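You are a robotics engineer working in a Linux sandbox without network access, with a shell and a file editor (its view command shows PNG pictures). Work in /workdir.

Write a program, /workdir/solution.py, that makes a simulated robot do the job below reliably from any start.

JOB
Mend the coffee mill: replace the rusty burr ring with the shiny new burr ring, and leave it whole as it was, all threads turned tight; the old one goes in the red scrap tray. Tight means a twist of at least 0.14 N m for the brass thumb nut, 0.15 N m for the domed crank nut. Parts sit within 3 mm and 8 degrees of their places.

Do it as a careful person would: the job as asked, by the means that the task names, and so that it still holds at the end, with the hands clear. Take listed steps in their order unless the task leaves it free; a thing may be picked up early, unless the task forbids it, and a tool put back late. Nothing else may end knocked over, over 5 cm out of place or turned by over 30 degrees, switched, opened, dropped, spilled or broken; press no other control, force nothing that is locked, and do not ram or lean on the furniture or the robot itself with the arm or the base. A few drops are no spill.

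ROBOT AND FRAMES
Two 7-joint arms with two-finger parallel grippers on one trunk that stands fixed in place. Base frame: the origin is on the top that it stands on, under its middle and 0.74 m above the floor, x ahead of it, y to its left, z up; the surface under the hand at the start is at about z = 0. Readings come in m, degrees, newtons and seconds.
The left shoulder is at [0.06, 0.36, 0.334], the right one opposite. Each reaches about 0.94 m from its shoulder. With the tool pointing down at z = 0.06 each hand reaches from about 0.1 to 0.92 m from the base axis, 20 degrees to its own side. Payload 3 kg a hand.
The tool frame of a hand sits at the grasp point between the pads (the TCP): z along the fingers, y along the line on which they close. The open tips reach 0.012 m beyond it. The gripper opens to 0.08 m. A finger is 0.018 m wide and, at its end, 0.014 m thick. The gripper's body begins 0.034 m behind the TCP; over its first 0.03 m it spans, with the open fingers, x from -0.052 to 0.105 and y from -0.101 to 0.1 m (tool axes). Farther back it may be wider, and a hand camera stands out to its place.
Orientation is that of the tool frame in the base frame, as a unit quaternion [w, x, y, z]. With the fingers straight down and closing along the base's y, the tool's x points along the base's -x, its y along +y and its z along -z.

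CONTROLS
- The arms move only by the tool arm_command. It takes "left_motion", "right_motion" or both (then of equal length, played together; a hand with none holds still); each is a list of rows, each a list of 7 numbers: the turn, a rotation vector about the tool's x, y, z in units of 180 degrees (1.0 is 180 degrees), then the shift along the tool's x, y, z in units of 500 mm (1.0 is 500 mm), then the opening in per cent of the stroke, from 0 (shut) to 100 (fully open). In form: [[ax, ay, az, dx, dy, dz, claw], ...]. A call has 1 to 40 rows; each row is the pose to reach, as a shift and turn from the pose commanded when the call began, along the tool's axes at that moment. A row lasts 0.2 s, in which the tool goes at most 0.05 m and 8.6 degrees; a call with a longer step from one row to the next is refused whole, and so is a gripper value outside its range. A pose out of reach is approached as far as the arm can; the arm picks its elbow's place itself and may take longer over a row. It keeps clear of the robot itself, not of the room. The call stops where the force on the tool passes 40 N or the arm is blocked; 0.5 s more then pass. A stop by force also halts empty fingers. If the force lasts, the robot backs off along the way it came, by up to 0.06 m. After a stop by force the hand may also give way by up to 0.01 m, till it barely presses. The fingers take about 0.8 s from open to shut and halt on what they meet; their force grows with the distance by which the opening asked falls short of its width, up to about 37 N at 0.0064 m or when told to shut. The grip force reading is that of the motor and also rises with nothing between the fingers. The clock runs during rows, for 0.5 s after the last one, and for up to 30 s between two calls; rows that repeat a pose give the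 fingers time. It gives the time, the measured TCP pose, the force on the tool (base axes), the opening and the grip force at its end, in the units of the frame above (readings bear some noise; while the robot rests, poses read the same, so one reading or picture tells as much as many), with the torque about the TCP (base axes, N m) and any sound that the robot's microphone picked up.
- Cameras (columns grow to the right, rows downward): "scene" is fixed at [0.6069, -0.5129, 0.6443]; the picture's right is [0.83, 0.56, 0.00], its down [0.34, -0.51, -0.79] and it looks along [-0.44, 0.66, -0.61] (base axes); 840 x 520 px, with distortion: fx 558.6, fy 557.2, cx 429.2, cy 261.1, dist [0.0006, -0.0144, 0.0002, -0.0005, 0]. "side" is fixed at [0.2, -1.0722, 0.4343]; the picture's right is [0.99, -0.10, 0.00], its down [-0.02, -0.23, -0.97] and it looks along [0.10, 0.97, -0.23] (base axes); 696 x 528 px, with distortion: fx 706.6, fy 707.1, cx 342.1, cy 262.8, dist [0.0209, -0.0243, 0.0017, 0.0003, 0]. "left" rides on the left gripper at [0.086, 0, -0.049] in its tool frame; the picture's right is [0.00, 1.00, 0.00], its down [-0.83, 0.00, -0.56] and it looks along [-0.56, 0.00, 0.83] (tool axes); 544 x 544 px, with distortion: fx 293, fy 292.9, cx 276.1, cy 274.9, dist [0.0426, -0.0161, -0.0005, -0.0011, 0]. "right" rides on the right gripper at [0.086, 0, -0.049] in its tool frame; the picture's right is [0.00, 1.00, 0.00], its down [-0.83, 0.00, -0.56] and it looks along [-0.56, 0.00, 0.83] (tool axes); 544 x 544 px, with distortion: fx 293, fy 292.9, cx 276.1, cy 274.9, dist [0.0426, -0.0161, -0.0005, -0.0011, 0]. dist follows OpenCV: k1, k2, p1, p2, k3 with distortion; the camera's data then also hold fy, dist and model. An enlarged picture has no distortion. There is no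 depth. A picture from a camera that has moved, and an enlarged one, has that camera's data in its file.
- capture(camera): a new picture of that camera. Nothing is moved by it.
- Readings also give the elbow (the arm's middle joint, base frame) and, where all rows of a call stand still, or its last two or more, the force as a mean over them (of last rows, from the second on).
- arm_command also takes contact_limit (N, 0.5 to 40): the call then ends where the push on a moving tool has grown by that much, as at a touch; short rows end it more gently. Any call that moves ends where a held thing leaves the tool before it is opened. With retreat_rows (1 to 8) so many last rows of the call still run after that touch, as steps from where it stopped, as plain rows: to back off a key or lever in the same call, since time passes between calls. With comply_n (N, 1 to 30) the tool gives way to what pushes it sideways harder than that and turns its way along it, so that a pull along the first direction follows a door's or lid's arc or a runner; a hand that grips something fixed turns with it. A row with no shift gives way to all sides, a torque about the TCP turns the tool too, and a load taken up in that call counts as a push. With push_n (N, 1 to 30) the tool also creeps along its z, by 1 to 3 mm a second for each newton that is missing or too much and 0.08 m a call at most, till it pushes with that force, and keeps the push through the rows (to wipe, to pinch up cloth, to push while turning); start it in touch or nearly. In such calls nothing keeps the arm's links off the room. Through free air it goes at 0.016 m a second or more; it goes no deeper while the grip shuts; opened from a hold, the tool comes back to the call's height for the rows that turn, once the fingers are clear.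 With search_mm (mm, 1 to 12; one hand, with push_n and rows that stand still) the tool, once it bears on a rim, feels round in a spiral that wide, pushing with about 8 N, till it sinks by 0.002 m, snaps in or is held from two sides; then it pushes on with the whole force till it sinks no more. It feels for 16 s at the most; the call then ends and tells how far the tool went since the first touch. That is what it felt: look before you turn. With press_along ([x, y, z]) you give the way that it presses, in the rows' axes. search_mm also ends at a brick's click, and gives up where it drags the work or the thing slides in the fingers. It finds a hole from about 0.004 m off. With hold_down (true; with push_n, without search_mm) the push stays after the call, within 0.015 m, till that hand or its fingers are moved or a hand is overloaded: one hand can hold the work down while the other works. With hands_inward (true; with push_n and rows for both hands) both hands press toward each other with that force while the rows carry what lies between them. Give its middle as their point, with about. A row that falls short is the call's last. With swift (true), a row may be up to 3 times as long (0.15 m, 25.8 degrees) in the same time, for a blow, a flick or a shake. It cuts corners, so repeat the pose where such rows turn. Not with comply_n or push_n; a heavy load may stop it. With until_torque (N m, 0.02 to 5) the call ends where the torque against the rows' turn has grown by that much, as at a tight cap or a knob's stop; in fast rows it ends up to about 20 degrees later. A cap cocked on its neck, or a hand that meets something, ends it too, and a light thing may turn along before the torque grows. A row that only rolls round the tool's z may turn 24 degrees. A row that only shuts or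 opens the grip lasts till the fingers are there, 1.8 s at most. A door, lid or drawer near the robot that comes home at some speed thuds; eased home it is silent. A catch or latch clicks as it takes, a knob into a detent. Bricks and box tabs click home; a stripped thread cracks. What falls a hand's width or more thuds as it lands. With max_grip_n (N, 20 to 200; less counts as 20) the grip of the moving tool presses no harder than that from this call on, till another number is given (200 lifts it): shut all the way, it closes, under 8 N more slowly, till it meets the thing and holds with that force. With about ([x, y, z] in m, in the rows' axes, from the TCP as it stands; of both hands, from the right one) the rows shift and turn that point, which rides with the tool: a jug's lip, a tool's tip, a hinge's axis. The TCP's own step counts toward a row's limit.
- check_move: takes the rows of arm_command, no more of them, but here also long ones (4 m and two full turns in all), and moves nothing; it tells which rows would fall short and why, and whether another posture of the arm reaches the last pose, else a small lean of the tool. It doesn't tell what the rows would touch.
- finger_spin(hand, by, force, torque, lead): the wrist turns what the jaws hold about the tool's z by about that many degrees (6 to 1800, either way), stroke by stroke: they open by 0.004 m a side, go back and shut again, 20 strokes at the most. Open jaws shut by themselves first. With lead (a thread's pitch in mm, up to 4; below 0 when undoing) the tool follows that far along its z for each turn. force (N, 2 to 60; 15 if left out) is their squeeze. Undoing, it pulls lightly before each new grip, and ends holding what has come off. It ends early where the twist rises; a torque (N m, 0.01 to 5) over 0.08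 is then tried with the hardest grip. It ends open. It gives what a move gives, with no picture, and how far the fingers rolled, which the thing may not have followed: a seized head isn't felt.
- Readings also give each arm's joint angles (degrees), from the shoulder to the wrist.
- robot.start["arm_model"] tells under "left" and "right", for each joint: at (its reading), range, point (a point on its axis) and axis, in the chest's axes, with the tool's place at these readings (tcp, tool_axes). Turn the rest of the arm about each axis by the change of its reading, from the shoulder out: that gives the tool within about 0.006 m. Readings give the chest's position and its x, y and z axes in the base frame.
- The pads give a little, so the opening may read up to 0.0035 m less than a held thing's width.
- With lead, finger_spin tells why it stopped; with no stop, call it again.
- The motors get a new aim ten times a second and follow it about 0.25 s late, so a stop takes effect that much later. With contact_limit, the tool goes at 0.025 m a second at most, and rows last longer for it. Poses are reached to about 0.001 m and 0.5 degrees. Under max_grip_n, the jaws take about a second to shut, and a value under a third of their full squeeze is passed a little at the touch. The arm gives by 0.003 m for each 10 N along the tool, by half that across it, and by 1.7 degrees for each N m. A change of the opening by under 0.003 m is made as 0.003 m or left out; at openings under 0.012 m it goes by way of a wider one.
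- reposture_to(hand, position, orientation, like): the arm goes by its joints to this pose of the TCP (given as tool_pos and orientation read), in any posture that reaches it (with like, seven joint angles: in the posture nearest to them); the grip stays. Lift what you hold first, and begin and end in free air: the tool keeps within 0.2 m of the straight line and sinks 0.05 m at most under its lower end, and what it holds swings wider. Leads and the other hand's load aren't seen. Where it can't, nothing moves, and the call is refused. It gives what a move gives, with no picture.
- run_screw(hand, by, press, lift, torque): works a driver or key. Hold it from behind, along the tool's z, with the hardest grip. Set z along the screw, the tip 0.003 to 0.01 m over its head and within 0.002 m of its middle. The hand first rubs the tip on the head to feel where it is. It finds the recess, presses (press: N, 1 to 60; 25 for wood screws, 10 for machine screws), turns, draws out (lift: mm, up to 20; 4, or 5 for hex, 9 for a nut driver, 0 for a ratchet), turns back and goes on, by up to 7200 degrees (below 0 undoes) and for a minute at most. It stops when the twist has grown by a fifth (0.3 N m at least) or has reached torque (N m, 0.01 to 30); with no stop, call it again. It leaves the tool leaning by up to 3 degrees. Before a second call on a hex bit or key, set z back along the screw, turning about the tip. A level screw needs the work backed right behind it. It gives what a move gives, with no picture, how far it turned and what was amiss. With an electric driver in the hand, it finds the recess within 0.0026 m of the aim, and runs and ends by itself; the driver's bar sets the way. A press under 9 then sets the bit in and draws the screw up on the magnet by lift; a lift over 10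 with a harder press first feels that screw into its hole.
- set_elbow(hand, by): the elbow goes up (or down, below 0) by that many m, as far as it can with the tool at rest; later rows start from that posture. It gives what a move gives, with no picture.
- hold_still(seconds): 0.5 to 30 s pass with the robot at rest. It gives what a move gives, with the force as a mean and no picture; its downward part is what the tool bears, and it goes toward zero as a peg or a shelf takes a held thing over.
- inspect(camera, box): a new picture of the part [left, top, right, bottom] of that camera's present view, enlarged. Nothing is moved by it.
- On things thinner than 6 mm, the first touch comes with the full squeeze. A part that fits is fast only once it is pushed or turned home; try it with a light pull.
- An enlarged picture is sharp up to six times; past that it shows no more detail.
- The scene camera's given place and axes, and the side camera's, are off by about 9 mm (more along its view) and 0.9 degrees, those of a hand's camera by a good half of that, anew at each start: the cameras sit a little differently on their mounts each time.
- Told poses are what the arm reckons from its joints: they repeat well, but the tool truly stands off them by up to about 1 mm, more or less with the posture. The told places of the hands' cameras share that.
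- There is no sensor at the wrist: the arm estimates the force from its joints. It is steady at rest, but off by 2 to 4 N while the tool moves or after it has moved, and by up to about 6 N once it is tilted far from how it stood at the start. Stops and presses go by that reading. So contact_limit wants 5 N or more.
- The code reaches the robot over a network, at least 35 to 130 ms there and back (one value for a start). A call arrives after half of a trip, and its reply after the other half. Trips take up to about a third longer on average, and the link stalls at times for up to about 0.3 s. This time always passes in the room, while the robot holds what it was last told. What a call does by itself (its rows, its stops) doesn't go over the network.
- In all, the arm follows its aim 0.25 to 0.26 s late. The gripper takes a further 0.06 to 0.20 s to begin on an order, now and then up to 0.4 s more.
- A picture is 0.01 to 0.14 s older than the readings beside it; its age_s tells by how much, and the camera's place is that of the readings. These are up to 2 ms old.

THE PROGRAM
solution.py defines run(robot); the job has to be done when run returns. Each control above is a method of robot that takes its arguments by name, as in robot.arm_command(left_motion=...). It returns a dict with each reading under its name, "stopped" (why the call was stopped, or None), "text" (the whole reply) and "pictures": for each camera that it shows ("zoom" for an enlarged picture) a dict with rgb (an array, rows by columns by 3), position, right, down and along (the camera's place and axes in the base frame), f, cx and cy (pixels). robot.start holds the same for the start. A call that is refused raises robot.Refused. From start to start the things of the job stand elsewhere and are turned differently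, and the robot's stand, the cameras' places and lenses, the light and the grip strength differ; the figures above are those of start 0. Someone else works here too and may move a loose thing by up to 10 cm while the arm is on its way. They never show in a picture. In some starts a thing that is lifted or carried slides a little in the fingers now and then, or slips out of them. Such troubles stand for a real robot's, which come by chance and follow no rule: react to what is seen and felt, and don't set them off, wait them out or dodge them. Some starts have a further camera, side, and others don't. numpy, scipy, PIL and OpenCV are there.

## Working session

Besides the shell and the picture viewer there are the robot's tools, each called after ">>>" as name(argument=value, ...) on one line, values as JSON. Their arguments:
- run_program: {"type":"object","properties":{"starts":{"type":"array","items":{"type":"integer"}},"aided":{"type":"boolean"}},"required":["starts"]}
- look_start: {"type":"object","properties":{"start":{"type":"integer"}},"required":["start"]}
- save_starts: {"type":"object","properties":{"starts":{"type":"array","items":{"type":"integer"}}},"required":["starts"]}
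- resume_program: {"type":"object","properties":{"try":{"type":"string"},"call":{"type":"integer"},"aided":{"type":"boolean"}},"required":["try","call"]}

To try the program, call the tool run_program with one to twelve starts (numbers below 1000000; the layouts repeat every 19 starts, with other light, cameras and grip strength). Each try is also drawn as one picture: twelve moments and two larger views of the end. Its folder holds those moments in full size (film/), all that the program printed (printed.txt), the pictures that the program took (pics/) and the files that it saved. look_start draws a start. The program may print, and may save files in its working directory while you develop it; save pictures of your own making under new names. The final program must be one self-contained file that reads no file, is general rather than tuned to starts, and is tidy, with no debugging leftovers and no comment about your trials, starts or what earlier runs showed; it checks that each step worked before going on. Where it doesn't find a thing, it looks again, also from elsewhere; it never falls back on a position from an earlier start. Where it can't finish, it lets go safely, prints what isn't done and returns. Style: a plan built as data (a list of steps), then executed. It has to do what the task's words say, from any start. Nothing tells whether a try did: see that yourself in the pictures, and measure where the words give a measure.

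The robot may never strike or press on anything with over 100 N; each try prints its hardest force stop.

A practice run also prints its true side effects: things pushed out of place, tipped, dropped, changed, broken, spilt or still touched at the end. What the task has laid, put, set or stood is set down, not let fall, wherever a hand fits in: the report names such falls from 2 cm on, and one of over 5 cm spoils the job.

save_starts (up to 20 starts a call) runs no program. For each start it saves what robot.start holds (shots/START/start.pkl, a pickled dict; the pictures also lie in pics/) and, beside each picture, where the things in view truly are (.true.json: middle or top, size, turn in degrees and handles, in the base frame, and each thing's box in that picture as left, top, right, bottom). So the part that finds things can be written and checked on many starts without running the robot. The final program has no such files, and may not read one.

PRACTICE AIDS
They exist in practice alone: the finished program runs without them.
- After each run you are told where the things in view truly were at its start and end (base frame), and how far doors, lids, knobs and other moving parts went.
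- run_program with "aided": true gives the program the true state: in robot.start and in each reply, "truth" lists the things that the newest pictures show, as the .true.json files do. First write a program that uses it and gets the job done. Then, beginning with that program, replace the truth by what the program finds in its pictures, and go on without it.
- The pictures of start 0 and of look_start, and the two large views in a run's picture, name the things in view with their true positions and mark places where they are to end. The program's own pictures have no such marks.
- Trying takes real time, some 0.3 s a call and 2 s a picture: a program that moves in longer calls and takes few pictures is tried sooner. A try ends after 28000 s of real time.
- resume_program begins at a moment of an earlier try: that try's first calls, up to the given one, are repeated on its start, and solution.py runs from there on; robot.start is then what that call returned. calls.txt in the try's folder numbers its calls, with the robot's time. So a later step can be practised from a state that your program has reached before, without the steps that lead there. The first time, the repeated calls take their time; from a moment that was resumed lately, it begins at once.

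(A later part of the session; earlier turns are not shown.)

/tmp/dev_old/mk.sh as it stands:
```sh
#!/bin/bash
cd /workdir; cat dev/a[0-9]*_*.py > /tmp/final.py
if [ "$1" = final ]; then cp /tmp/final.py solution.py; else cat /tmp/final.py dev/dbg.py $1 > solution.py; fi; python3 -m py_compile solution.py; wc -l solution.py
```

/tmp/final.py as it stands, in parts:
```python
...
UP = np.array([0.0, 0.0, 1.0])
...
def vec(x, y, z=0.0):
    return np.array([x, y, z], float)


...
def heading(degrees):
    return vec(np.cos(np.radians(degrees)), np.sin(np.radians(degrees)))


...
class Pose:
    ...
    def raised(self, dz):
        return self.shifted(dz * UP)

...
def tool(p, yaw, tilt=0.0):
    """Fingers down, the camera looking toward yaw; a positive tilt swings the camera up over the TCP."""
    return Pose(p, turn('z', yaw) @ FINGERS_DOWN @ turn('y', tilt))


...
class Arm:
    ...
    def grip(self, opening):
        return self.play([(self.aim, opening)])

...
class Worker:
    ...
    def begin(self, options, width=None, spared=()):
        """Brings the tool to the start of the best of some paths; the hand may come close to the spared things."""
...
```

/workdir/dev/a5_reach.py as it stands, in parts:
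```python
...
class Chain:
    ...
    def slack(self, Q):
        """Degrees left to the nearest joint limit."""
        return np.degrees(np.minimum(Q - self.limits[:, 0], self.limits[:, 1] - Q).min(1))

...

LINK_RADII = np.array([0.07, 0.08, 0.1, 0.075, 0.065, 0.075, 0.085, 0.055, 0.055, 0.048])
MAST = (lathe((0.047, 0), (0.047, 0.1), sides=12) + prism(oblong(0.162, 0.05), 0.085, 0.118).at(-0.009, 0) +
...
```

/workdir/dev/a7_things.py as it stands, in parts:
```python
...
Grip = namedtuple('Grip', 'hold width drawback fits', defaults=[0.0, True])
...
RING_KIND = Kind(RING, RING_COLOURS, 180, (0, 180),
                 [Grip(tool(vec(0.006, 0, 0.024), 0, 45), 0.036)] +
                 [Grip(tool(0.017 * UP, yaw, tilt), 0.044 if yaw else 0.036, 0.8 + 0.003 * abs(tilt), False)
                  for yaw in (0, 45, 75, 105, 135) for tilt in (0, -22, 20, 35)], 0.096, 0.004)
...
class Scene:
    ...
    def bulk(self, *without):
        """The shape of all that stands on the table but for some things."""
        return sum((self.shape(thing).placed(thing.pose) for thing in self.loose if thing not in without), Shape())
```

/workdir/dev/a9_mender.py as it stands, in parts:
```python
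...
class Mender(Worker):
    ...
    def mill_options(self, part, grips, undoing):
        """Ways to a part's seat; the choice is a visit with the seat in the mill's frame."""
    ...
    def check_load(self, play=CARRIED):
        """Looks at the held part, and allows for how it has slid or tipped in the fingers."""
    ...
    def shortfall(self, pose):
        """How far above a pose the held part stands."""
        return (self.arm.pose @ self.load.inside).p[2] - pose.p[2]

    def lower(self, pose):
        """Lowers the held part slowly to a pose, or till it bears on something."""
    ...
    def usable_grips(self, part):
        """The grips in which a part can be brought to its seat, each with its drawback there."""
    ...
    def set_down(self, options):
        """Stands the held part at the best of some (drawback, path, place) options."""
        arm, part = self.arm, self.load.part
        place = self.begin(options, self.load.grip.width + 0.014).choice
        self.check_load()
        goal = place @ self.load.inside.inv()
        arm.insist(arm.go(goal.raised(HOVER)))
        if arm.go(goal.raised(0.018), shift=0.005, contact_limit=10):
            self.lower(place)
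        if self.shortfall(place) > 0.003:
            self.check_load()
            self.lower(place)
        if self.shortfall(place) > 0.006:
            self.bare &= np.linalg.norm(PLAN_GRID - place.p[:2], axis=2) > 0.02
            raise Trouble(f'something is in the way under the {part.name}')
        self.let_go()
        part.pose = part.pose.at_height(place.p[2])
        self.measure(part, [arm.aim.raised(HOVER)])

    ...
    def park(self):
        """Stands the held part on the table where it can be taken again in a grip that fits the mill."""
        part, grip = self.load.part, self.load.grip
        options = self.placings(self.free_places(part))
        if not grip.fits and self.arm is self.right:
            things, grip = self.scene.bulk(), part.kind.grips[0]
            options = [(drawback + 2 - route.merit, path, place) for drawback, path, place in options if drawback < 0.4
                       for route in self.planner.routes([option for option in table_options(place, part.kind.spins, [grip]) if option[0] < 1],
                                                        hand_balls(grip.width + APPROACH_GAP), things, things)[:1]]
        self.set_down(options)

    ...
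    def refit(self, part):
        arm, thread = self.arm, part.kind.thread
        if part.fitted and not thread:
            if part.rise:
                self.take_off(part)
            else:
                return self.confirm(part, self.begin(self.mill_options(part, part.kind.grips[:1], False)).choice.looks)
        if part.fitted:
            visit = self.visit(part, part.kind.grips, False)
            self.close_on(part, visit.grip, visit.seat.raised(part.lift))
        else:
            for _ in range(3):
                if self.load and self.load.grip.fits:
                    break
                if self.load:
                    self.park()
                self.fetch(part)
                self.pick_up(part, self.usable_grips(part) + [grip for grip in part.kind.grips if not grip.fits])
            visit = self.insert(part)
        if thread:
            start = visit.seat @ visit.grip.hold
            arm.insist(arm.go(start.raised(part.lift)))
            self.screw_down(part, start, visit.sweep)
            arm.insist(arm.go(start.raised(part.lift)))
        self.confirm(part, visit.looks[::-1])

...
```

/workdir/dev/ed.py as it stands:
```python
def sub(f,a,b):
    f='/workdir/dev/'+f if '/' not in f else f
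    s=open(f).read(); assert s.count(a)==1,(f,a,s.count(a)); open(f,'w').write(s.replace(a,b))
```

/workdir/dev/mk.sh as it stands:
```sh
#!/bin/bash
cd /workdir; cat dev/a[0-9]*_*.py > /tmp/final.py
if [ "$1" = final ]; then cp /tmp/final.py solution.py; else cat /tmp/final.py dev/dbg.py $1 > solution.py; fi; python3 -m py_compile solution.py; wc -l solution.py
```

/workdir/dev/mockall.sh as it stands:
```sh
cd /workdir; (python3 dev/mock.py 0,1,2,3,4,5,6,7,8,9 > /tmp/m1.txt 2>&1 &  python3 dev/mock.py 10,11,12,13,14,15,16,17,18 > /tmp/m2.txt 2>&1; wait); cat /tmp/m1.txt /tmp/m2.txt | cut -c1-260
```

```bash
cd /workdir; python3 - <<'E'
exec(open('/workdir/dev/ed.py').read())
sub('dev/a7_things.py',"""                 [Grip(tool(vec(0.006, 0, 0.024), 0, 45), 0.036)] +
""","""                 [Grip(tool(0.024 * UP + 0.006 * heading(yaw), yaw, 45), 0.044 if yaw else 0.036, 0.45 * bool(yaw))
                  for yaw in (0, 105, 135)] +
""")
sub('dev/a9_mender.py',"""            things, grip = self.scene.bulk(), part.kind.grips[0]
            options""","""            things, grip = self.scene.bulk(), min(self.usable_grips(part), key=lambda grip: grip.drawback, default=grip)
            options""")
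sub('dev/a9_mender.py',"""            self.lower(place)
        if self.shortfall(place) > 0.003:
            self.check_load()
            self.lower(place)
""","""            self.lower(place.raised(0.001))
        if self.shortfall(place) > 0.003:
            self.check_load()
            self.lower(place.raised(0.001))
""")
sub('dev/a9_mender.py',"self.begin(self.mill_options(part, part.kind.grips[:1], False)).choice.looks)","self.begin(self.mill_options(part, self.usable_grips(part), False)).choice.looks)")
E
cat dev/ed.py; time bash dev/mockall.sh 2>&1 | cut -c1-230
```

```text
def sub(f,a,b):
    f='/workdir/dev/'+f if '/' not in f else f
    s=open(f).read(); assert s.count(a)==1,(f,a,s.count(a)); open(f,'w').write(s.replace(a,b))
0 sim 991s cpu 21s pics 113 swings 38 left 0 [(0.53, 'r fit new burr ring'), (1.13, 'r scrap rusty burr ring'), (1.65, 'r fit new burr ring')] (0.031, 0.062, 'fit hopper')
1 sim 991s cpu 18s pics 112 swings 38 left 0 [(0.98, 'r fit new burr ring'), (1.31, 'r scrap rusty burr ring'), (1.59, 'r fit new burr ring')] (-0.005, -0.005, 'fit new burr ring')
2 sim 959s cpu 13s pics 108 swings 36 left 0 [(1.09, 'r fit new burr ring'), (1.14, 'r scrap rusty burr ring'), (1.8, 'r fit crank')] (0.032, 0.115, 'take hopper')
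3 sim 974s cpu 16s pics 107 swings 36 left 0 [(1.02, 'r scrap rusty burr ring'), (1.07, 'r fit new burr ring'), (1.5, 'r fit crank')] (0.016, 0.016, 'screw second thumb nut')
4 sim 1064s cpu 35s pics 120 swings 41 left 3 [(1.16, 'r fit new burr ring'), (1.29, 'r fit new burr ring'), (1.4, 'r scrap rusty burr ring')] (0.03, 0.066, 'take second thumb nut')
5 sim 972s cpu 15s pics 108 swings 36 left 0 [(-0.07, 'r screw second thumb nut'), (0.32, 'r fit new burr ring'), (0.82, 'r take second thumb nut')] (0.032, 0.062, 'take hopper')
6 sim 1032s cpu 22s pics 115 swings 39 left 3 [(0.64, 'l fit new burr ring'), (1.2, 'r scrap rusty burr ring'), (1.37, 'l fit new burr ring')] (0.03, 0.03, 'screw second thumb nut')
7 sim 959s cpu 15s pics 108 swings 36 left 0 [(0.96, 'r fit new burr ring'), (1.21, 'r scrap rusty burr ring'), (1.45, 'r fit new burr ring')] (0.025, 0.056, 'fit hopper')
8 sim 995s cpu 25s pics 112 swings 38 left 0 [(0.97, 'r fit new burr ring'), (1.21, 'r scrap rusty burr ring'), (1.55, 'r fit new burr ring')] (-0.041, -0.041, 'fit new burr ring')
9 sim 991s cpu 20s pics 113 swings 38 left 0 [(1.19, 'r fit new burr ring'), (1.22, 'r fit new burr ring'), (1.23, 'r scrap rusty burr ring')] (0.033, 0.057, 'take hopper')
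10 sim 966s cpu 14s pics 108 swings 36 left 0 [(0.89, 'r fit new burr ring'), (1.11, 'r scrap rusty burr ring'), (1.21, 'r screw second thumb nut')] (0.033, 0.068, 'take hopper')
     OUT OF REACH [0.278 0.345 0.236] -178 [[ 63.  68.  -4.  32.  42. 103.  60.]]
     OUT OF REACH [0.278 0.345 0.236] -178 [[ 63.  68.  -4.  32.  42. 103.  60.]]
11 sim 992s cpu 16s pics 113 swings 38 left 0 [(0.99, 'r scrap rusty burr ring'), (1.2, 'r fit new burr ring'), (1.34, 'r fit new burr ring')] (-0.001, -0.001, 'find None')
12 sim 993s cpu 19s pics 108 swings 36 left 0 [(0.74, 'r scrap rusty burr ring'), (0.77, 'r screw second thumb nut'), (1.1, 'r fit new burr ring')] (0.032, 0.054, 'take hopper')
13 sim 992s cpu 31s pics 112 swings 38 left 0 [(0.62, 'r fit new burr ring'), (1.53, 'r scrap rusty burr ring'), (1.55, 'r fit new burr ring')] (-0.004, -0.004, 'fit new burr ring')
14 sim 1089s cpu 30s pics 120 swings 41 left 3 [(0.65, 'r screw second thumb nut'), (1.09, 'r fit new burr ring'), (1.17, 'r fit new burr ring')] (0.033, 0.033, 'fit new burr ring')
15 sim 997s cpu 14s pics 108 swings 36 left 0 [(0.61, 'r screw second thumb nut'), (1.23, 'r scrap rusty burr ring'), (1.26, 'r fit new burr ring')] (0.03, 0.03, 'take crank')
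16 sim 959s cpu 15s pics 108 swings 36 left 0 [(1.16, 'r scrap rusty burr ring'), (1.31, 'r fit new burr ring'), (1.47, 'r fit new burr ring')] (0.031, 0.071, 'take hopper')
17 sim 995s cpu 20s pics 113 swings 38 left 0 [(0.63, 'r fit new burr ring'), (0.93, 'r fit new burr ring'), (1.11, 'r scrap rusty burr ring')] (0.018, 0.018, 'find None')
18 sim 992s cpu 17s pics 113 swings 38 left 0 [(0.95, 'r fit new burr ring'), (0.98, 'r fit new burr ring'), (1.13, 'r scrap rusty burr ring')] (0.031, 0.031, 'fit new burr ring')
real	3m20.457s
user	6m5.480s
sys	0m5.235s
```

```bash
cd /workdir; python3 - <<'E'
exec(open('/workdir/dev/ed.py').read())
sub('dev/a5_reach.py','''        """Degrees left to the nearest joint limit."""
        return np.degrees(np.minimum(Q - self.limits[:, 0], self.limits[:, 1] - Q).min(1))''','''        """Degrees left to the nearest joint limit, or to the stretched elbow."""
        left = np.degrees(np.minimum(Q - self.limits[:, 0], self.limits[:, 1] - Q).min(1))
        return np.minimum(left, np.degrees(Q[:, 3]) - STRETCHED)''')
sub('dev/a5_reach.py','''LINK_RADII = ''','''STRETCHED = 33
LINK_RADII = ''')
E
(python3 dev/mock.py 11,10 v | grep -i "rusty\|new\|second\|sim\|OUT" & python3 dev/mock.py 12,15; wait) | cut -c1-200
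```

```text
12 sim 993s cpu 21s pics 108 swings 36 left 0 [(0.74, 'r scrap rusty burr ring'), (0.77, 'r screw second thumb nut'), (1.1, 'r fit new burr ring')] (0.032, 0.054, 'take hopper')
15 sim 997s cpu 13s pics 108 swings 36 left 0 [(0.61, 'r screw second thumb nut'), (1.23, 'r scrap rusty burr ring'), (1.26, 'r fit new burr ring')] (0.03, 0.03, 'take crank')
     r take second thumb nut 1.27 [0.272 0.345 0.26 ] -40 [ 73.  38.   1.  73.  -1.  69. -31.]
     r take second thumb nut 1.98 [0.256 0.124 0.016] -90 [ 69.   1.  -1. 129.   0.  50. -22.]
     r scrap rusty burr ring 1.43 [0.272 0.345 0.26 ] 152 [67. 38. -4. 79. 51. 71. 70.]
     r scrap rusty burr ring 1.97 [0.227 0.033 0.46 ] -170 [ 60. -15.  -1. 115.  16.  94.  48.]
     r scrap rusty burr ring 0.99 [0.174 0.025 0.031] -165 [ 57.  -0.   2. 132.  30.  85.  32.]
     r fit new burr ring 1.2 [0.381 0.139 0.26 ] 180 [ 57.  12.   0. 114.  -0.  54.  -3.]
     r fit new burr ring 1.26 [0.34  0.124 0.02 ] -60 [ 58.   7.   2. 121.  -0.  52. -60.]
     r fit new burr ring 1.3 [0.344 0.128 0.26 ] -135 [ 54.  37.   3.  75.   7. 112.  12.]
     r fit new burr ring 1.32 [0.277 0.342 0.106] 152 [67. 38. -4. 79. 51. 71. 70.]
     r screw second thumb nut 1.29 [0.256 0.124 0.26 ] -90 [ 66.   1.   2. 129.  -0.  50. -82.]
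     r screw second thumb nut 0.55 [0.27  0.413 0.114] -136 [  75.   38.   -2.   73.    1.   69. -127.]
     r check rusty burr ring 1.97 [0.227 0.033 0.46 ] -170 [ 60. -15.  -1. 115.  16.  94.  48.]
     r check rusty burr ring 1.97 [0.227 0.033 0.46 ] -170 [ 60. -15.  -1. 115.  16.  94.  48.]
11 sim 993s cpu 21s pics 113 swings 38 left 0 [(0.55, 'r screw second thumb nut'), (0.99, 'r scrap rusty burr ring'), (1.2, 'r fit new burr ring')] (-0.001, -0.001, 'find None')
     r take second thumb nut 1.62 [0.136 0.149 0.26 ] -38 [ 81.  -1.   0. 131.   0.  50. -49.]
     r take second thumb nut 1.94 [ 0.316 -0.056  0.017] -150 [ 51. -21.  -1. 152.  -0.  49.  20.]
     r scrap rusty burr ring 1.45 [0.136 0.149 0.26 ] 73 [  20.   -4.   54.  136. -130.   -2.  -48.]
     r scrap rusty burr ring 1.97 [0.441 0.063 0.46 ] -170 [ 45.  15.  -2.  78.  13. 105.  34.]
     r scrap rusty burr ring 1.11 [0.385 0.058 0.031] -120 [ 56.  31.  -2.  86.  -4. 108.  -6.]
     r fit new burr ring 1.26 [ 0.2   -0.028  0.26 ] 159 [ 47. -17.   1. 151.  44.  72.  45.]
     r fit new burr ring 0.89 [0.134 0.143 0.106] 73 [  20.   -4.   54.  136. -130.   -2.  -48.]
     r screw second thumb nut 1.54 [ 0.316 -0.056  0.26 ] -150 [ 50. -21.  -0. 152.  -0.  49. -40.]
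     r screw second thumb nut 1.21 [0.104 0.209 0.114] -110 [  84.   -1.   -3.  131.   -0.   50. -120.]
     r check rusty burr ring 1.97 [0.441 0.063 0.46 ] -170 [ 45.  15.  -2.  78.  13. 105.  34.]
     r check rusty burr ring 1.97 [0.441 0.063 0.46 ] -170 [ 45.  15.  -2.  78.  13. 105.  34.]
10 sim 966s cpu 14s pics 108 swings 36 left 0 [(0.89, 'r fit new burr ring'), (1.11, 'r scrap rusty burr ring'), (1.21, 'r screw second thumb nut')] (0.033, 0.068, 'take hopper')
```

```bash
cd /workdir; bash dev/mk.sh
```

```text
1591 solution.py
```

>>> run_program(starts=[49,62,50,67,53,60,55,47], aided=true)

```text
start 49: the program ran to its end; ended at 946 s after 576 calls; force stops 0; side effects: none; picture: runs/043_start49/film.png
truly, at the start (base frame, m): coffee mill box middle [0.271, 0.345, 0.087], turned -133.0 degrees; grounds drawer middle [0.26, 0.356, 0.031], turned -133.0 degrees; shiny new burr ring middle [0.381, 0.139, 0.011], turned 0.0 degrees; copper hopper middle [0.271, 0.345, 0.118], turned -88.0 degrees; mill crank middle [0.244, 0.316, 0.166], turned -133.0 degrees; brass thumb nut middle [0.274, 0.277, 0.103], turned -133.0 degrees; brass thumb nut middle [0.269, 0.413, 0.103], turned -133.0 degrees; domed crank nut middle [0.271, 0.345, 0.171], turned -133.0 degrees; rusty burr ring middle [0.271, 0.345, 0.093], turned -133.0 degrees; leaflet middle [0.562, 0.236, 0.133], turned -94.0 degrees
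truly, at the end (base frame, m): coffee mill box middle [0.271, 0.345, 0.087], turned -133.0 degrees; grounds drawer middle [0.259, 0.356, 0.031], turned -133.0 degrees; shiny new burr ring middle [0.27, 0.345, 0.093], turned 47.0 degrees; copper hopper middle [0.271, 0.346, 0.118], turned -87.0 degrees; mill crank middle [0.497, -0.32, 0.019], turned 60.0 degrees; brass thumb nut middle [0.342, 0.065, 0.011], turned -141.0 degrees; brass thumb nut middle [0.256, 0.124, 0.008], turned 143.0 degrees; domed crank nut middle [0.328, -0.02, 0.01], turned 174.0 degrees; rusty burr ring middle [0.167, 0.024, 0.015], turned -120.0 degrees; scrap top [0.168, 0.023, 0.004], turned -121.0 degrees
screw on the first thumb nut: the right arm was stopped: stopped in row 3 (right hand): the held thing left the tool; the commanded pose is now the measured one
screw on the first thumb nut: the hand finds no way there
screw on the first thumb nut: the hand finds no way there
screw on the first thumb nut: the first thumb nut is not where it was
screw on the first thumb nut: the first thumb nut is not where it was
Not done: screw on the first thumb nut; screw on the second thumb nut; fit the crank; screw on the domed nut; turn back the crank; tighten the domed nut; square up the crank; check on the rusty burr ring

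start 62: the program ran to its end; ended at 1331 s after 604 calls; force stops 0; side effects: none; picture: runs/043_start62/film.png
truly, at the start (base frame, m): coffee mill box middle [0.13, 0.101, 0.087], turned -24.0 degrees; grounds drawer middle [0.122, 0.081, 0.031], turned -23.0 degrees; shiny new burr ring middle [0.306, 0.22, 0.011], turned -110.0 degrees; copper hopper middle [0.129, 0.102, 0.118], turned 21.0 degrees; mill crank middle [0.167, 0.087, 0.166], turned -21.0 degrees; brass thumb nut middle [0.193, 0.126, 0.103], turned -23.0 degrees; brass thumb nut middle [0.066, 0.076, 0.103], turned -23.0 degrees; domed crank nut middle [0.13, 0.101, 0.171], turned -23.0 degrees; rusty burr ring middle [0.129, 0.101, 0.093], turned -23.0 degrees; scrap top [0.32, 0.031, 0.004], turned -3.0 degrees; leaflet middle [0.6, 0.319, 0.133], turned -102.0 degrees; red scrap tray middle [0.32, 0.031, 0.011], turned -3.0 degrees
truly, at the end (base frame, m): coffee mill box middle [0.125, 0.099, 0.087], turned -23.0 degrees; grounds drawer middle [0.118, 0.08, 0.031], turned -23.0 degrees; shiny new burr ring middle [0.125, 0.1, 0.093], turned 157.0 degrees; copper hopper middle [0.125, 0.1, 0.118], turned 22.0 degrees; mill crank middle [0.163, 0.084, 0.165], turned -22.0 degrees; brass thumb nut middle [0.188, 0.125, 0.103], turned 80.0 degrees; brass thumb nut middle [0.062, 0.073, 0.103], turned -150.0 degrees; domed crank nut middle [0.125, 0.099, 0.17], turned -119.0 degrees; rusty burr ring middle [0.318, 0.032, 0.015], turned 90.0 degrees; scrap top [0.32, 0.031, 0.004], turned -3.0 degrees
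The mill is mended.

start 50: the program ran to its end; ended at 1392 s after 565 calls; force stops 0; side effects: none; picture: runs/043_start50/film.png
truly, at the start (base frame, m): coffee mill box middle [0.178, 0.181, 0.087], turned -112.0 degrees; grounds drawer middle [0.163, 0.187, 0.031], turned -112.0 degrees; shiny new burr ring middle [0.316, -0.047, 0.011], turned -126.0 degrees; copper hopper middle [0.178, 0.181, 0.118], turned -67.0 degrees; mill crank middle [0.162, 0.143, 0.166], turned -112.0 degrees; brass thumb nut middle [0.204, 0.118, 0.103], turned -112.0 degrees; brass thumb nut middle [0.151, 0.243, 0.103], turned -112.0 degrees; domed crank nut middle [0.178, 0.181, 0.171], turned -112.0 degrees; rusty burr ring middle [0.178, 0.181, 0.093], turned -112.0 degrees; scrap top [0.062, -0.169, 0.004], turned 40.0 degrees; leaflet middle [0.517, -0.034, 0.133], turned -79.0 degrees
truly, at the end (base frame, m): coffee mill box middle [0.161, 0.206, 0.087], turned -118.0 degrees; grounds drawer middle [0.147, 0.214, 0.031], turned -118.0 degrees; shiny new burr ring middle [0.161, 0.206, 0.093], turned 63.0 degrees; copper hopper middle [0.161, 0.206, 0.118], turned -73.0 degrees; mill crank middle [0.401, 0.305, 0.019], turned 60.0 degrees; brass thumb nut middle [0.181, 0.141, 0.103], turned 96.0 degrees; brass thumb nut middle [0.142, 0.271, 0.103], turned -104.0 degrees; domed crank nut middle [0.304, 0.063, 0.01], turned -158.0 degrees; rusty burr ring middle [0.062, -0.168, 0.015], turned 60.0 degrees; scrap top [0.062, -0.169, 0.004], turned 40.0 degrees
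take off the second thumb nut: the fingers lost the second thumb nut
screw on the first thumb nut: the first thumb nut is not right down
screw on the second thumb nut: the right arm was stopped: stopped in row 8 (right hand): the held thing left the tool; the commanded pose is now the measured one
screw on the second thumb nut: the hand finds no way there
screw on the second thumb nut: the hand finds no way there
screw on the second thumb nut: the hand finds no way there
screw on the second thumb nut: the hand finds no way there
Not done: screw on the second thumb nut; fit the crank; screw on the domed nut; turn back the crank; tighten the domed nut; square up the crank; check on the rusty burr ring

start 67: the program ran to its end; ended at 638 s after 330 calls; force stops 0; side effects: none; picture: runs/043_start67/film.png
truly, at the start (base frame, m): coffee mill box middle [0.136, 0.149, 0.087], turned -107.0 degrees; grounds drawer middle [0.121, 0.154, 0.031], turned -107.0 degrees; shiny new burr ring middle [0.194, -0.026, 0.011], turned 159.0 degrees; copper hopper middle [0.136, 0.149, 0.118], turned -62.0 degrees; mill crank middle [0.125, 0.11, 0.166], turned -107.0 degrees; brass thumb nut middle [0.169, 0.09, 0.103], turned -107.0 degrees; brass thumb nut middle [0.104, 0.209, 0.103], turned -107.0 degrees; domed crank nut middle [0.136, 0.149, 0.171], turned -107.0 degrees; rusty burr ring middle [0.136, 0.149, 0.093], turned -107.0 degrees; scrap top [0.382, 0.053, 0.004], turned -77.0 degrees; leaflet middle [0.598, 0.022, 0.133], turned -83.0 degrees; red scrap tray middle [0.382, 0.053, 0.011], turned -77.0 degrees
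truly, at the end (base frame, m): coffee mill box middle [0.135, 0.15, 0.087], turned -105.0 degrees; grounds drawer middle [0.121, 0.155, 0.031], turned -106.0 degrees; shiny new burr ring middle [0.292, -0.081, 0.011], turned -90.0 degrees; copper hopper middle [0.485, -0.368, 0.028], turned -30.0 degrees; mill crank middle [0.341, 0.196, 0.019], turned 89.0 degrees; brass thumb nut middle [0.425, -0.14, 0.008], turned 106.0 degrees; brass thumb nut middle [0.277, 0.052, 0.008], turned -120.0 degrees; domed crank nut middle [0.376, -0.08, 0.01], turned 143.0 degrees; rusty burr ring middle [0.382, 0.052, 0.015], turned -31.0 degrees; scrap top [0.382, 0.053, 0.004], turned -77.0 degrees; red scrap tray middle [0.382, 0.053, 0.011], turned -77.0 degrees; leaflet middle [0.598, 0.022, 0.133], turned -83.0 degrees
fit the new burr ring: the right arm was stopped: stopped in row 5 (right hand): the held thing left the tool; the commanded pose is now the measured one
fit the new burr ring: the hand finds no way there
fit the new burr ring: the hand finds no way there
fit the new burr ring: the hand finds no way there
fit the new burr ring: the hand finds no way there
Not done: fit the new burr ring; fit the hopper; screw on the first thumb nut; screw on the second thumb nut; fit the crank; screw on the domed nut; turn back the crank; tighten the domed nut; square up the crank; check on the rusty burr ring

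start 53: the program ran to its end; ended at 486 s after 196 calls; force stops 0; side effects: none; picture: runs/043_start53/film.png
truly, at the start (base frame, m): coffee mill box middle [0.164, 0.184, 0.087], turned -132.0 degrees; shiny new burr ring middle [0.434, 0.063, 0.011], turned 36.0 degrees; copper hopper middle [0.164, 0.184, 0.118], turned -87.0 degrees; mill crank middle [0.137, 0.154, 0.166], turned -132.0 degrees; brass thumb nut middle [0.168, 0.116, 0.103], turned -132.0 degrees; brass thumb nut middle [0.16, 0.252, 0.103], turned -132.0 degrees; domed crank nut middle [0.164, 0.184, 0.171], turned -132.0 degrees; rusty burr ring middle [0.164, 0.184, 0.093], turned -132.0 degrees; scrap top [0.208, -0.179, 0.004], turned 84.0 degrees; leaflet middle [0.601, -0.009, 0.133], turned -86.0 degrees
truly, at the end (base frame, m): coffee mill box middle [0.154, 0.192, 0.087], turned -119.0 degrees; grounds drawer middle [0.139, 0.2, 0.031], turned -120.0 degrees; shiny new burr ring middle [0.434, 0.063, 0.011], turned 36.0 degrees; copper hopper middle [0.153, 0.191, 0.118], turned -74.0 degrees; mill crank middle [0.364, -0.128, 0.019], turned 120.0 degrees; brass thumb nut middle [0.304, 0.051, 0.008], turned 148.0 degrees; brass thumb nut middle [0.135, 0.257, 0.106], turned 40.0 degrees; domed crank nut middle [0.327, -0.02, 0.01], turned 159.0 degrees; rusty burr ring middle [0.154, 0.191, 0.093], turned -120.0 degrees; scrap top [0.208, -0.179, 0.004], turned 84.0 degrees
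take off the second thumb nut: the fingers lost the second thumb nut
take off the second thumb nut: the hand finds no way there
take off the second thumb nut: the hand finds no way there
take off the second thumb nut: the hand finds no way there
take off the second thumb nut: the hand finds no way there
Not done: take off the second thumb nut; take off the hopper; scrap the rusty burr ring; fit the new burr ring; fit the hopper; screw on the first thumb nut; screw on the second thumb nut; fit the crank; screw on the domed nut; turn back the crank; tighten the domed nut; square up the crank; check on the rusty burr ring

start 60: the program ran to its end; ended at 965 s after 507 calls; force stops 0; side effects: none; picture: runs/043_start60/film.png
truly, at the start (base frame, m): coffee mill box middle [0.275, 0.17, 0.087], turned -64.0 degrees; grounds drawer middle [0.26, 0.163, 0.031], turned -64.0 degrees; shiny new burr ring middle [0.262, -0.001, 0.011], turned 11.0 degrees; copper hopper middle [0.275, 0.17, 0.118], turned -19.0 degrees; mill crank middle [0.292, 0.134, 0.166], turned -64.0 degrees; brass thumb nut middle [0.339, 0.148, 0.103], turned -64.0 degrees; brass thumb nut middle [0.211, 0.193, 0.103], turned -64.0 degrees; domed crank nut middle [0.275, 0.17, 0.171], turned -64.0 degrees; scrap top [0.176, -0.197, 0.004], turned -63.0 degrees; leaflet middle [0.49, 0.045, 0.133], turned -92.0 degrees
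truly, at the end (base frame, m): coffee mill box middle [0.275, 0.171, 0.087], turned -62.0 degrees; grounds drawer middle [0.262, 0.164, 0.031], turned -62.0 degrees; shiny new burr ring middle [0.275, 0.17, 0.093], turned 119.0 degrees; copper hopper middle [0.276, 0.17, 0.118], turned -16.0 degrees; mill crank middle [0.533, -0.488, 0.019], turned -151.0 degrees; brass thumb nut middle [0.34, 0.151, 0.103], turned 38.0 degrees; brass thumb nut middle [0.203, 0.103, 0.011], turned 40.0 degrees; domed crank nut middle [0.1, 0.148, 0.01], turned -64.0 degrees; rusty burr ring middle [0.176, -0.195, 0.015], turned 30.0 degrees; scrap top [0.176, -0.197, 0.004], turned -63.0 degrees
take off the second thumb nut: the right arm was stopped: stopped in row 5 (right hand): the held thing left the tool; the commanded pose is now the measured one
fit the new burr ring: the right arm was stopped: stopped in row 1 (right hand): the held thing left the tool; the commanded pose is now the measured one
fit the hopper: the right arm was stopped: stopped in row 1 (right hand): the held thing left the tool; the commanded pose is now the measured one
fit the hopper: the hopper is not where it was
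screw on the second thumb nut: the hand finds no way there
screw on the second thumb nut: the hand finds no way there
screw on the second thumb nut: the hand finds no way there
screw on the second thumb nut: the hand finds no way there
screw on the second thumb nut: the hand finds no way there
Not done: screw on the second thumb nut; fit the crank; screw on the domed nut; turn back the crank; tighten the domed nut; square up the crank; check on the rusty burr ring

start 55: the program ran to its end; ended at 1294 s after 611 calls; force stops 0; side effects: none; picture: runs/043_start55/film.png
truly, at the start (base frame, m): coffee mill box middle [0.351, 0.201, 0.087], turned -64.0 degrees; grounds drawer middle [0.337, 0.194, 0.031], turned -64.0 degrees; shiny new burr ring middle [0.193, 0.225, 0.011], turned 117.0 degrees; copper hopper middle [0.351, 0.201, 0.118], turned -19.0 degrees; mill crank middle [0.369, 0.165, 0.166], turned -64.0 degrees; brass thumb nut middle [0.415, 0.179, 0.103], turned -64.0 degrees; brass thumb nut middle [0.287, 0.223, 0.103], turned -64.0 degrees; domed crank nut middle [0.351, 0.201, 0.171], turned -64.0 degrees; scrap top [0.298, -0.017, 0.004], turned -142.0 degrees; leaflet middle [0.617, 0.143, 0.133], turned -99.0 degrees; red scrap tray middle [0.298, -0.017, 0.011], turned -142.0 degrees
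truly, at the end (base frame, m): coffee mill box middle [0.351, 0.202, 0.087], turned -64.0 degrees; grounds drawer middle [0.337, 0.195, 0.031], turned -63.0 degrees; shiny new burr ring middle [0.351, 0.202, 0.093], turned -63.0 degrees; copper hopper middle [0.351, 0.202, 0.118], turned -18.0 degrees; mill crank middle [0.37, 0.166, 0.165], turned -63.0 degrees; brass thumb nut middle [0.416, 0.18, 0.103], turned -24.0 degrees; brass thumb nut middle [0.287, 0.223, 0.103], turned -131.0 degrees; domed crank nut middle [0.351, 0.202, 0.17], turned -163.0 degrees; rusty burr ring middle [0.296, -0.016, 0.015], turned -120.0 degrees; scrap top [0.298, -0.017, 0.004], turned -142.0 degrees
The mill is mended.

start 47: the program ran to its end; ended at 1251 s after 599 calls; force stops 0; side effects: none; picture: runs/043_start47/film.png
truly, at the start (base frame, m): coffee mill box middle [0.185, 0.121, 0.087], turned -42.0 degrees; grounds drawer middle [0.174, 0.109, 0.031], turned -42.0 degrees; shiny new burr ring middle [0.388, 0.109, 0.011], turned 154.0 degrees; copper hopper middle [0.185, 0.121, 0.118], turned 3.0 degrees; mill crank middle [0.214, 0.093, 0.166], turned -42.0 degrees; brass thumb nut middle [0.253, 0.124, 0.103], turned -42.0 degrees; brass thumb nut middle [0.117, 0.118, 0.103], turned -42.0 degrees; domed crank nut middle [0.185, 0.121, 0.171], turned -42.0 degrees; scrap top [0.251, -0.158, 0.004], turned -53.0 degrees; leaflet middle [0.573, 0.0, 0.133], turned -83.0 degrees
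truly, at the end (base frame, m): coffee mill box middle [0.186, 0.123, 0.087], turned -43.0 degrees; grounds drawer middle [0.175, 0.112, 0.031], turned -43.0 degrees; shiny new burr ring middle [0.186, 0.124, 0.093], turned -43.0 degrees; copper hopper middle [0.186, 0.124, 0.118], turned 2.0 degrees; mill crank middle [0.214, 0.095, 0.166], turned -45.0 degrees; brass thumb nut middle [0.254, 0.126, 0.103], turned -65.0 degrees; brass thumb nut middle [0.118, 0.121, 0.103], turned -115.0 degrees; domed crank nut middle [0.186, 0.123, 0.17], turned -131.0 degrees; rusty burr ring middle [0.25, -0.157, 0.015], turned 30.0 degrees; scrap top [0.251, -0.158, 0.004], turned -53.0 degrees
The mill is mended.
```

```bash
cd /workdir; for s in 49 67; do echo == $s; n=$(grep -n "PRINT" runs/043_start$s/log.txt | head -1 | cut -d: -f1); sed -n $((n-12)),$((n+42))p runs/043_start$s/log.txt | sed -E 's/ J\[[^]]*\]//; s/ (hopper|rusty|tray|leaf|crank|dome|box)\[\(\[[^]]*\][^]]*\]//g' | grep -v "^ *T$" | cut -c1-180; done
```

```text
== 49
    #334 t678.6 Rarm1 p[0.2913, 0.0407, 0.2599] F[-0.2, 1.3, -1.2] Tz0.2 w0.0797 g0.0  
    #336 t680.4 Rarm1 p[0.2913, 0.0407, 0.2599] F[-0.2, 1.3, -1.2] Tz0.2 w0.0387 g0.0  
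    #337 t682.2 Rarm6 p[0.2914, 0.0409, 0.0732] F[-1.1, 0.8, -0.5] Tz0.15 w0.0387 g0.1  
    #339 t683.8 Rarm4 p[0.2915, 0.0407, 0.0733] F[1.1, 1.1, -0.7] Tz-0.07 w0.0387 g0.1  
  =best_match first thumb nut (0.2913,0.0403,0.0000|120.2,0.0) ([338, 340], 0.72) was (0.2913,0.0409,0.0000|120.2,0.0)
    #341 t684.9 Rarm1 p[0.2915, 0.0408, 0.0733] F[1.0, 1.2, -0.6] Tz-0.07 w0.0387 g0.1  
    #342 t685.8 Rarm1 p[0.2915, 0.0408, 0.0733] F[0.9, 1.2, -0.5] Tz-0.06 w0.0387 g0.1  
    #343 t689.0 Rarm13 p[0.2915, 0.0405, 0.0139] F[0.1, 0.3, -0.1] Tz0.08 w0.0387 g0.1  
    #344 t690.2 Rarm1 p[0.2915, 0.0405, 0.0138] F[0.2, 0.4, 0.0] Tz0.08 w0.0208 g42.6  
  =check_load  first thumb nut fresh inside [-0.  -0.   0.3][0. 0. 0.] seen [ 0.8  0.2 -0.7][ 0.1  0.6 -0.1] ([345], 0.82)
    #346 t692.4 Rarm3 p[0.2913, 0.0401, 0.0436] F[-0.2, 0.4, -0.6] Tz0.13 w0.0 g32.8 stopped in row 3 (right hand): the held thing left the tool; the commanded pose is now the meas
        T thumb[([0.277, 0.031, 0.011], 114.0, 90), ([0.256, 0.124, 0.008], 143.0, 0)]
PRINT screw on the first thumb nut: the right arm was stopped: stopped in row 3 (right hand): the held thing left the tool; the commanded pose is now the measured one
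  recover  
    #347 t693.2 Rarm1 p[0.2913, 0.0401, 0.0435] F[-0.2, 0.4, -0.7] Tz0.13 w0.0 g33.7  
    #348 t694.4 Rarm1 p[0.2913, 0.0401, 0.0435] F[-0.2, 0.3, -0.8] Tz0.13 w0.0349 g0.0  
    #349 t696.2 Rarm6 p[0.2911, 0.0397, 0.0635] F[1.1, -0.4, -0.2] Tz0.04 w0.0349 g0.0  
    #350 t697.0 Rarm1 p[0.2912, 0.0401, 0.0732] F[0.1, 1.4, -1.8] Tz0.1 w0.0349 g0.0  
    #351 t698.6 Rarm5 p[0.2909, 0.0404, 0.2603] F[-0.2, 0.8, -0.8] Tz0.15 w0.0349 g0.1  
  find scrap tray 
  travel  merit 1.97 to (0.2257,0.0340,0.4600|-170.0,158.0) end (0.2257,0.0340,0.4600|-170.0,158.0) q[ 60. -15.  -1. 116.  16.  94.  48.]
    #352 t702.4 Rrep0 p[0.2254, 0.034, 0.4603] F[1.0, 0.0, -0.6] Tz-0.11 w0.0349 g0.1  
    #353 t703.2 Rarm1 p[0.2255, 0.0341, 0.4601] F[1.0, 0.1, -0.7] Tz-0.12 w0.0349 g0.1  
    #355 t704.5 Rarm1 p[0.2255, 0.0341, 0.4601] F[1.4, 0.0, -0.5] Tz-0.11 w0.0797 g0.0  
  =best_match scrap tray (0.1663,0.0238,0.0000|59.6,0.0) ([356], 0.86) was (0.1666,0.0236,0.0000|59.6,0.0)
  find domed nut 
  travel  merit 1.96 to (0.3866,-0.0097,0.4600|-170.0,158.0) end (0.3866,-0.0097,0.4600|-170.0,158.0) q[ 39.  -3.   3. 101.  12. 100.  32.]
    #357 t706.4 Rrep0 p[0.387, -0.0099, 0.4602] F[-0.4, -0.3, -0.8] Tz0.08 w0.0797 g0.0  
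    #358 t707.2 Rarm1 p[0.3865, -0.0096, 0.4603] F[-0.5, -0.4, -0.5] Tz0.08 w0.0797 g0.0  
    #360 t708.2 Rarm1 p[0.3865, -0.0096, 0.4602] F[-0.5, -0.2, -0.5] Tz0.1 w0.0797 g0.0  
  =best_match domed nut (0.3271,-0.0192,0.0000|90.0,0.0) ([361], 0.55) was (0.3276,-0.0201,0.0000|90.0,0.0)
  find first thumb nut 
  travel  merit 1.96 to (0.3504,0.0505,0.4600|-170.0,158.0) end (0.3504,0.0505,0.4600|-170.0,158.0) q[46.  0.  3. 98. 14. 99. 39.]
    #362 t709.5 Rrep0 p[0.3503, 0.0513, 0.4597] F[1.2, 0.0, -1.1] Tz0.08 w0.0797 g0.1  
    #363 t710.3 Rarm1 p[0.3506, 0.0506, 0.4599] F[1.2, -0.3, -1.0] Tz0.08 w0.0797 g0.0  
    #365 t711.2 Rarm1 p[0.3506, 0.0506, 0.4599] F[1.0, -0.2, -1.1] Tz0.08 w0.0797 g0.1  
  =best_match first thumb nut (0.2893,0.0374,0.0000|135.3,0.0) ([366], 0.17) was (0.2913,0.0401,0.0000|135.3,0.0)
  travel  merit 1.96 to (0.3504,0.0505,0.4600|-170.0,158.0) end (0.3504,0.0505,0.4600|-170.0,158.0) q[46.  0.  3. 98. 14. 99. 39.]
    #367 t712.3 Rrep0 p[0.3506, 0.0506, 0.4599] F[1.1, -0.3, -1.1] Tz0.08 w0.0797 g0.0  
    #368 t713.1 Rarm1 p[0.3506, 0.0506, 0.4599] F[1.1, -0.2, -1.1] Tz0.09 w0.0797 g0.1  
    #370 t714.1 Rarm1 p[0.3506, 0.0506, 0.4599] F[1.0, -0.1, -1.0] Tz0.09 w0.0797 g0.1  
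  =guesses first thumb nut ['(0.2760,0.0320,0.0000|0.0,0.0)']
  travel  merit 1.96 to (0.3351,0.0424,0.4600|-170.0,158.0) end (0.3351,0.0424,0.4600|-170.0,158.0) q[ 47.  -3.   2. 101.  14.  98.  39.]
    #372 t715.3 Rrep0 p[0.335, 0.0426, 0.4598] F[0.9, 0.0, 0.2] Tz-0.01 w0.0797 g0.1  
    #373 t716.1 Rarm1 p[0.3352, 0.0427, 0.4598] F[0.9, 0.0, 0.4] Tz-0.01 w0.0797 g0.1  
    #375 t717.0 Rarm1 p[0.3352, 0.0427, 0.4598] F[0.8, 0.1, 0.4] Tz-0.01 w0.0797 g0.0  
  =best_match first thumb nut (0.2772,0.0295,0.0000|0.0,0.0) ([376], 0.26) was (0.2913,0.0401,0.0000|135.3,0.0)
  travel  merit 1.98 to (0.3291,-0.1396,0.4600|-170.0,158.0) end (0.3291,-0.1396,0.4600|-170.0,158.0) q[ 35. -25.  -1. 123.   9. 102.  24.]
    #377 t718.7 Rrep0 p[0.3287, -0.1402, 0.4602] F[0.2, 0.3, 0.0] Tz0.08 w0.0797 g0.0  
    #378 t719.5 Rarm1 p[0.3289, -0.1399, 0.4604] F[0.9, 0.1, -0.2] Tz0.04 w0.0797 g0.1  
    #380 t720.5 Rarm1 p[0.3289, -0.1399, 0.4603] F[0.9, 0.1, -0.2] Tz0.05 w0.0797 g0.0  
  =guesses first thumb nut ['(0.2760,0.0320,0.0000|0.0,0.0)', '(0.7680,0.0200,0.0000|0.0,0.0)']
  travel  merit 1.96 to (0.3351,0.0424,0.4600|-170.0,158.0) end (0.3351,0.0424,0.4600|-170.0,158.0) q[ 47.  -3.   2. 101.  14.  98.  39.]
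    #382 t722.2 Rrep0 p[0.3346, 0.0427, 0.4603] F[0.9, 0.6, -0.2] Tz0.02 w0.0797 g0.1  
    #383 t723.0 Rarm1 p[0.3355, 0.0431, 0.4603] F[1.4, 0.4, 0.0] Tz0.09 w0.0797 g0.1  
== 67
    #246 t559.8 Rarm1 p[0.2001, -0.0291, 0.0839] F[-2.0, 0.5, 4.2] Tz0.05 w0.0536 g0.1  
    #247 t563.1 Rarm13 p[0.2001, -0.0287, 0.0245] F[-3.6, 2.3, 3.6] Tz0.13 w0.0536 g0.0  
    #248 t564.8 Rarm1 p[0.2, -0.0287, 0.0246] F[-3.8, 2.2, 4.2] Tz0.13 w0.0357 g43.2  
  =check_load  new burr ring fresh inside [-0.9 -0.   0.4][0. 0. 0.] seen [-2.9  0.3  1.1][ 0.1 -1.3 -0.2] ([249], 0.7)
    #250 t566.8 Rarm3 p[0.2001, -0.0289, 0.0538] F[-2.7, 0.1, 3.4] Tz-0.33 w0.0357 g42.7  
        T new[([0.194, -0.027, 0.04], 159.0, 0)]
  insert new burr ring 
  travel  merit 0.67 to (0.1354,0.1506,0.2600|75.2,135.0) end (0.1338,0.1448,0.1060|75.2,135.0) q[   7.   -3.   68.  133. -141.   -4.  -37.]
    #251 t567.7 Rarm1 p[0.1998, -0.0292, 0.0834] F[-3.1, 0.1, 1.1] Tz-0.34 w0.0357 g42.6  
        T new[([0.194, -0.027, 0.07], 159.0, 0)]
    #252 t569.2 Rarm5 p[0.2003, -0.0297, 0.2474] F[-1.5, -0.2, 1.5] Tz-0.26 w0.0 g33.0 stopped in row 5 (right hand): the held thing left the tool; the commanded pose is now the me
        T new[([0.194, -0.027, 0.011], 159.0, 0)]
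PRINT fit the new burr ring: the right arm was stopped: stopped in row 5 (right hand): the held thing left the tool; the commanded pose is now the measured one
  recover  
    #253 t570.1 Rarm1 p[0.2002, -0.0297, 0.2471] F[-1.1, -0.6, 1.4] Tz-0.22 w0.0 g33.0  
    #254 t571.6 Rarm1 p[0.2002, -0.0297, 0.247] F[-1.2, -0.5, 1.2] Tz-0.21 w0.0496 g0.0  
    #255 t573.4 Rarm6 p[0.2002, -0.0297, 0.2672] F[-1.6, 2.3, 1.7] Tz0.06 w0.0496 g0.1  
STEP refit new burr ring call 255 t573.4
  find new burr ring 
  travel  merit 1.97 to (0.2541,-0.0173,0.4600|-170.0,158.0) end (0.2541,-0.0173,0.4600|-170.0,158.0) q[ 51. -20.   1. 119.  15.  97.  42.]
    #256 t575.3 Rrep0 p[0.2534, -0.0173, 0.4607] F[-1.5, 0.6, 0.6] Tz-0.13 w0.0496 g0.0  
    #257 t576.1 Rarm1 p[0.2535, -0.0174, 0.4603] F[-1.6, 0.8, 0.7] Tz-0.12 w0.0496 g0.1  
    #259 t577.5 Rarm1 p[0.2535, -0.0174, 0.4602] F[-1.7, 0.7, 0.6] Tz-0.11 w0.0798 g0.0  
  =best_match new burr ring (0.1943,-0.0278,0.0000|159.2,0.0) ([260], 0.72) was (0.1950,-0.0277,0.0000|-20.5,0.0)
  pick_up new burr ring 
  travel  merit 1.15 to (0.1999,-0.0299,0.2600|159.2,135.0) end (0.1999,-0.0299,0.2600|159.2,135.0) q[ 47. -17.   1. 151.  44.  72.  44.]
    #261 t580.2 Rrep0 p[0.2, -0.0294, 0.2603] F[-1.7, 0.6, 0.9] Tz0.09 w0.0798 g0.1  
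    #262 t581.1 Rarm1 p[0.1999, -0.0294, 0.2603] F[-1.5, 0.7, 1.0] Tz0.1 w0.0798 g0.1  
    #264 t582.5 Rarm1 p[0.1999, -0.0294, 0.2603] F[-1.6, 0.6, 0.8] Tz0.1 w0.0536 g0.0  
    #265 t584.4 Rarm6 p[0.1993, -0.0301, 0.0834] F[-2.1, 1.6, 2.5] Tz0.16 w0.0536 g0.0  
  =best_match new burr ring (0.1940,-0.0275,0.0000|157.0,0.0) ([266], 0.58) was (0.1943,-0.0278,0.0000|159.2,0.0)
    #267 t585.5 Rarm1 p[0.1993, -0.0302, 0.0834] F[-3.2, 1.5, 2.5] Tz0.12 w0.0536 g0.0  
    #268 t586.3 Rarm1 p[0.1992, -0.0303, 0.0835] F[-3.2, 1.5, 2.7] Tz0.12 w0.0536 g0.0  
    #269 t589.6 Rarm13 p[0.1992, -0.0296, 0.024] F[-3.0, 0.7, 3.6] Tz0.08 w0.0536 g0.0  
    #270 t591.4 Rarm1 p[0.1993, -0.0296, 0.024] F[-3.0, 0.6, 3.7] Tz0.08 w0.0357 g42.7  
        T new[([0.194, -0.027, 0.011], 157.0, 0)]
  =check_load  new burr ring fresh inside [-0.6  0.  -0. ][-0.  -0.4  0. ] seen [-2.9  0.3  0.5][ 0.1 -1.9 -0.2] ([271], 0.71)
    #272 t593.4 Rarm3 p[0.1994, -0.0298, 0.0537] F[-2.2, 0.5, 0.8] Tz-0.27 w0.0357 g42.9  
        T new[([0.194, -0.027, 0.041], 157.0, 0)]
  insert new burr ring 
  travel  merit 0.67 to (0.1354,0.1506,0.2600|75.2,135.0) end (0.1338,0.1448,0.1060|75.2,135.0) q[   7.   -3.   68.  133. -141.   -4.  -37.]
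    #273 t594.6 Rarm1 p[0.1997, -0.0301, 0.084] F[-2.9, 0.4, 1.5] Tz-0.21 w0.0357 g42.8  
        T new[([0.194, -0.028, 0.071], 157.0, 0)]
    #274 t596.3 Rarm5 p[0.1998, -0.03, 0.2596] F[-3.5, 0.6, -0.7] Tz-0.28 w0.0357 g42.6  
        T new[([0.194, -0.028, 0.247], 157.0, 0)]
  REFUSED reposture_to it found no way there; nothing moved
    #275 t597.6 Rarm2 p[0.1996, -0.0301, 0.3204] F[-2.4, -1.0, 0.7] Tz-0.27 w0.0357 g42.8  
        T new[([0.194, -0.028, 0.307], 157.0, 0)]
  REFUSED reposture_to it found no way there; nothing moved
    #276 t598.8 Rarm2 p[0.1999, -0.0302, 0.3796] F[-0.8, 1.0, 2.3] Tz-0.01 w0.0357 g42.6  
        T new[([0.194, -0.028, 0.367], 157.0, 0)]
  REFUSED reposture_to it found no way there; nothing moved
    #277 t600.0 Rarm2 p[0.1992, -0.0302, 0.44] F[-2.0, 2.9, 1.0] Tz0.03 w0.0357 g43.1  
        T new[([0.194, -0.028, 0.427], 157.0, 0)]
  REFUSED reposture_to it found no way there; nothing moved
```

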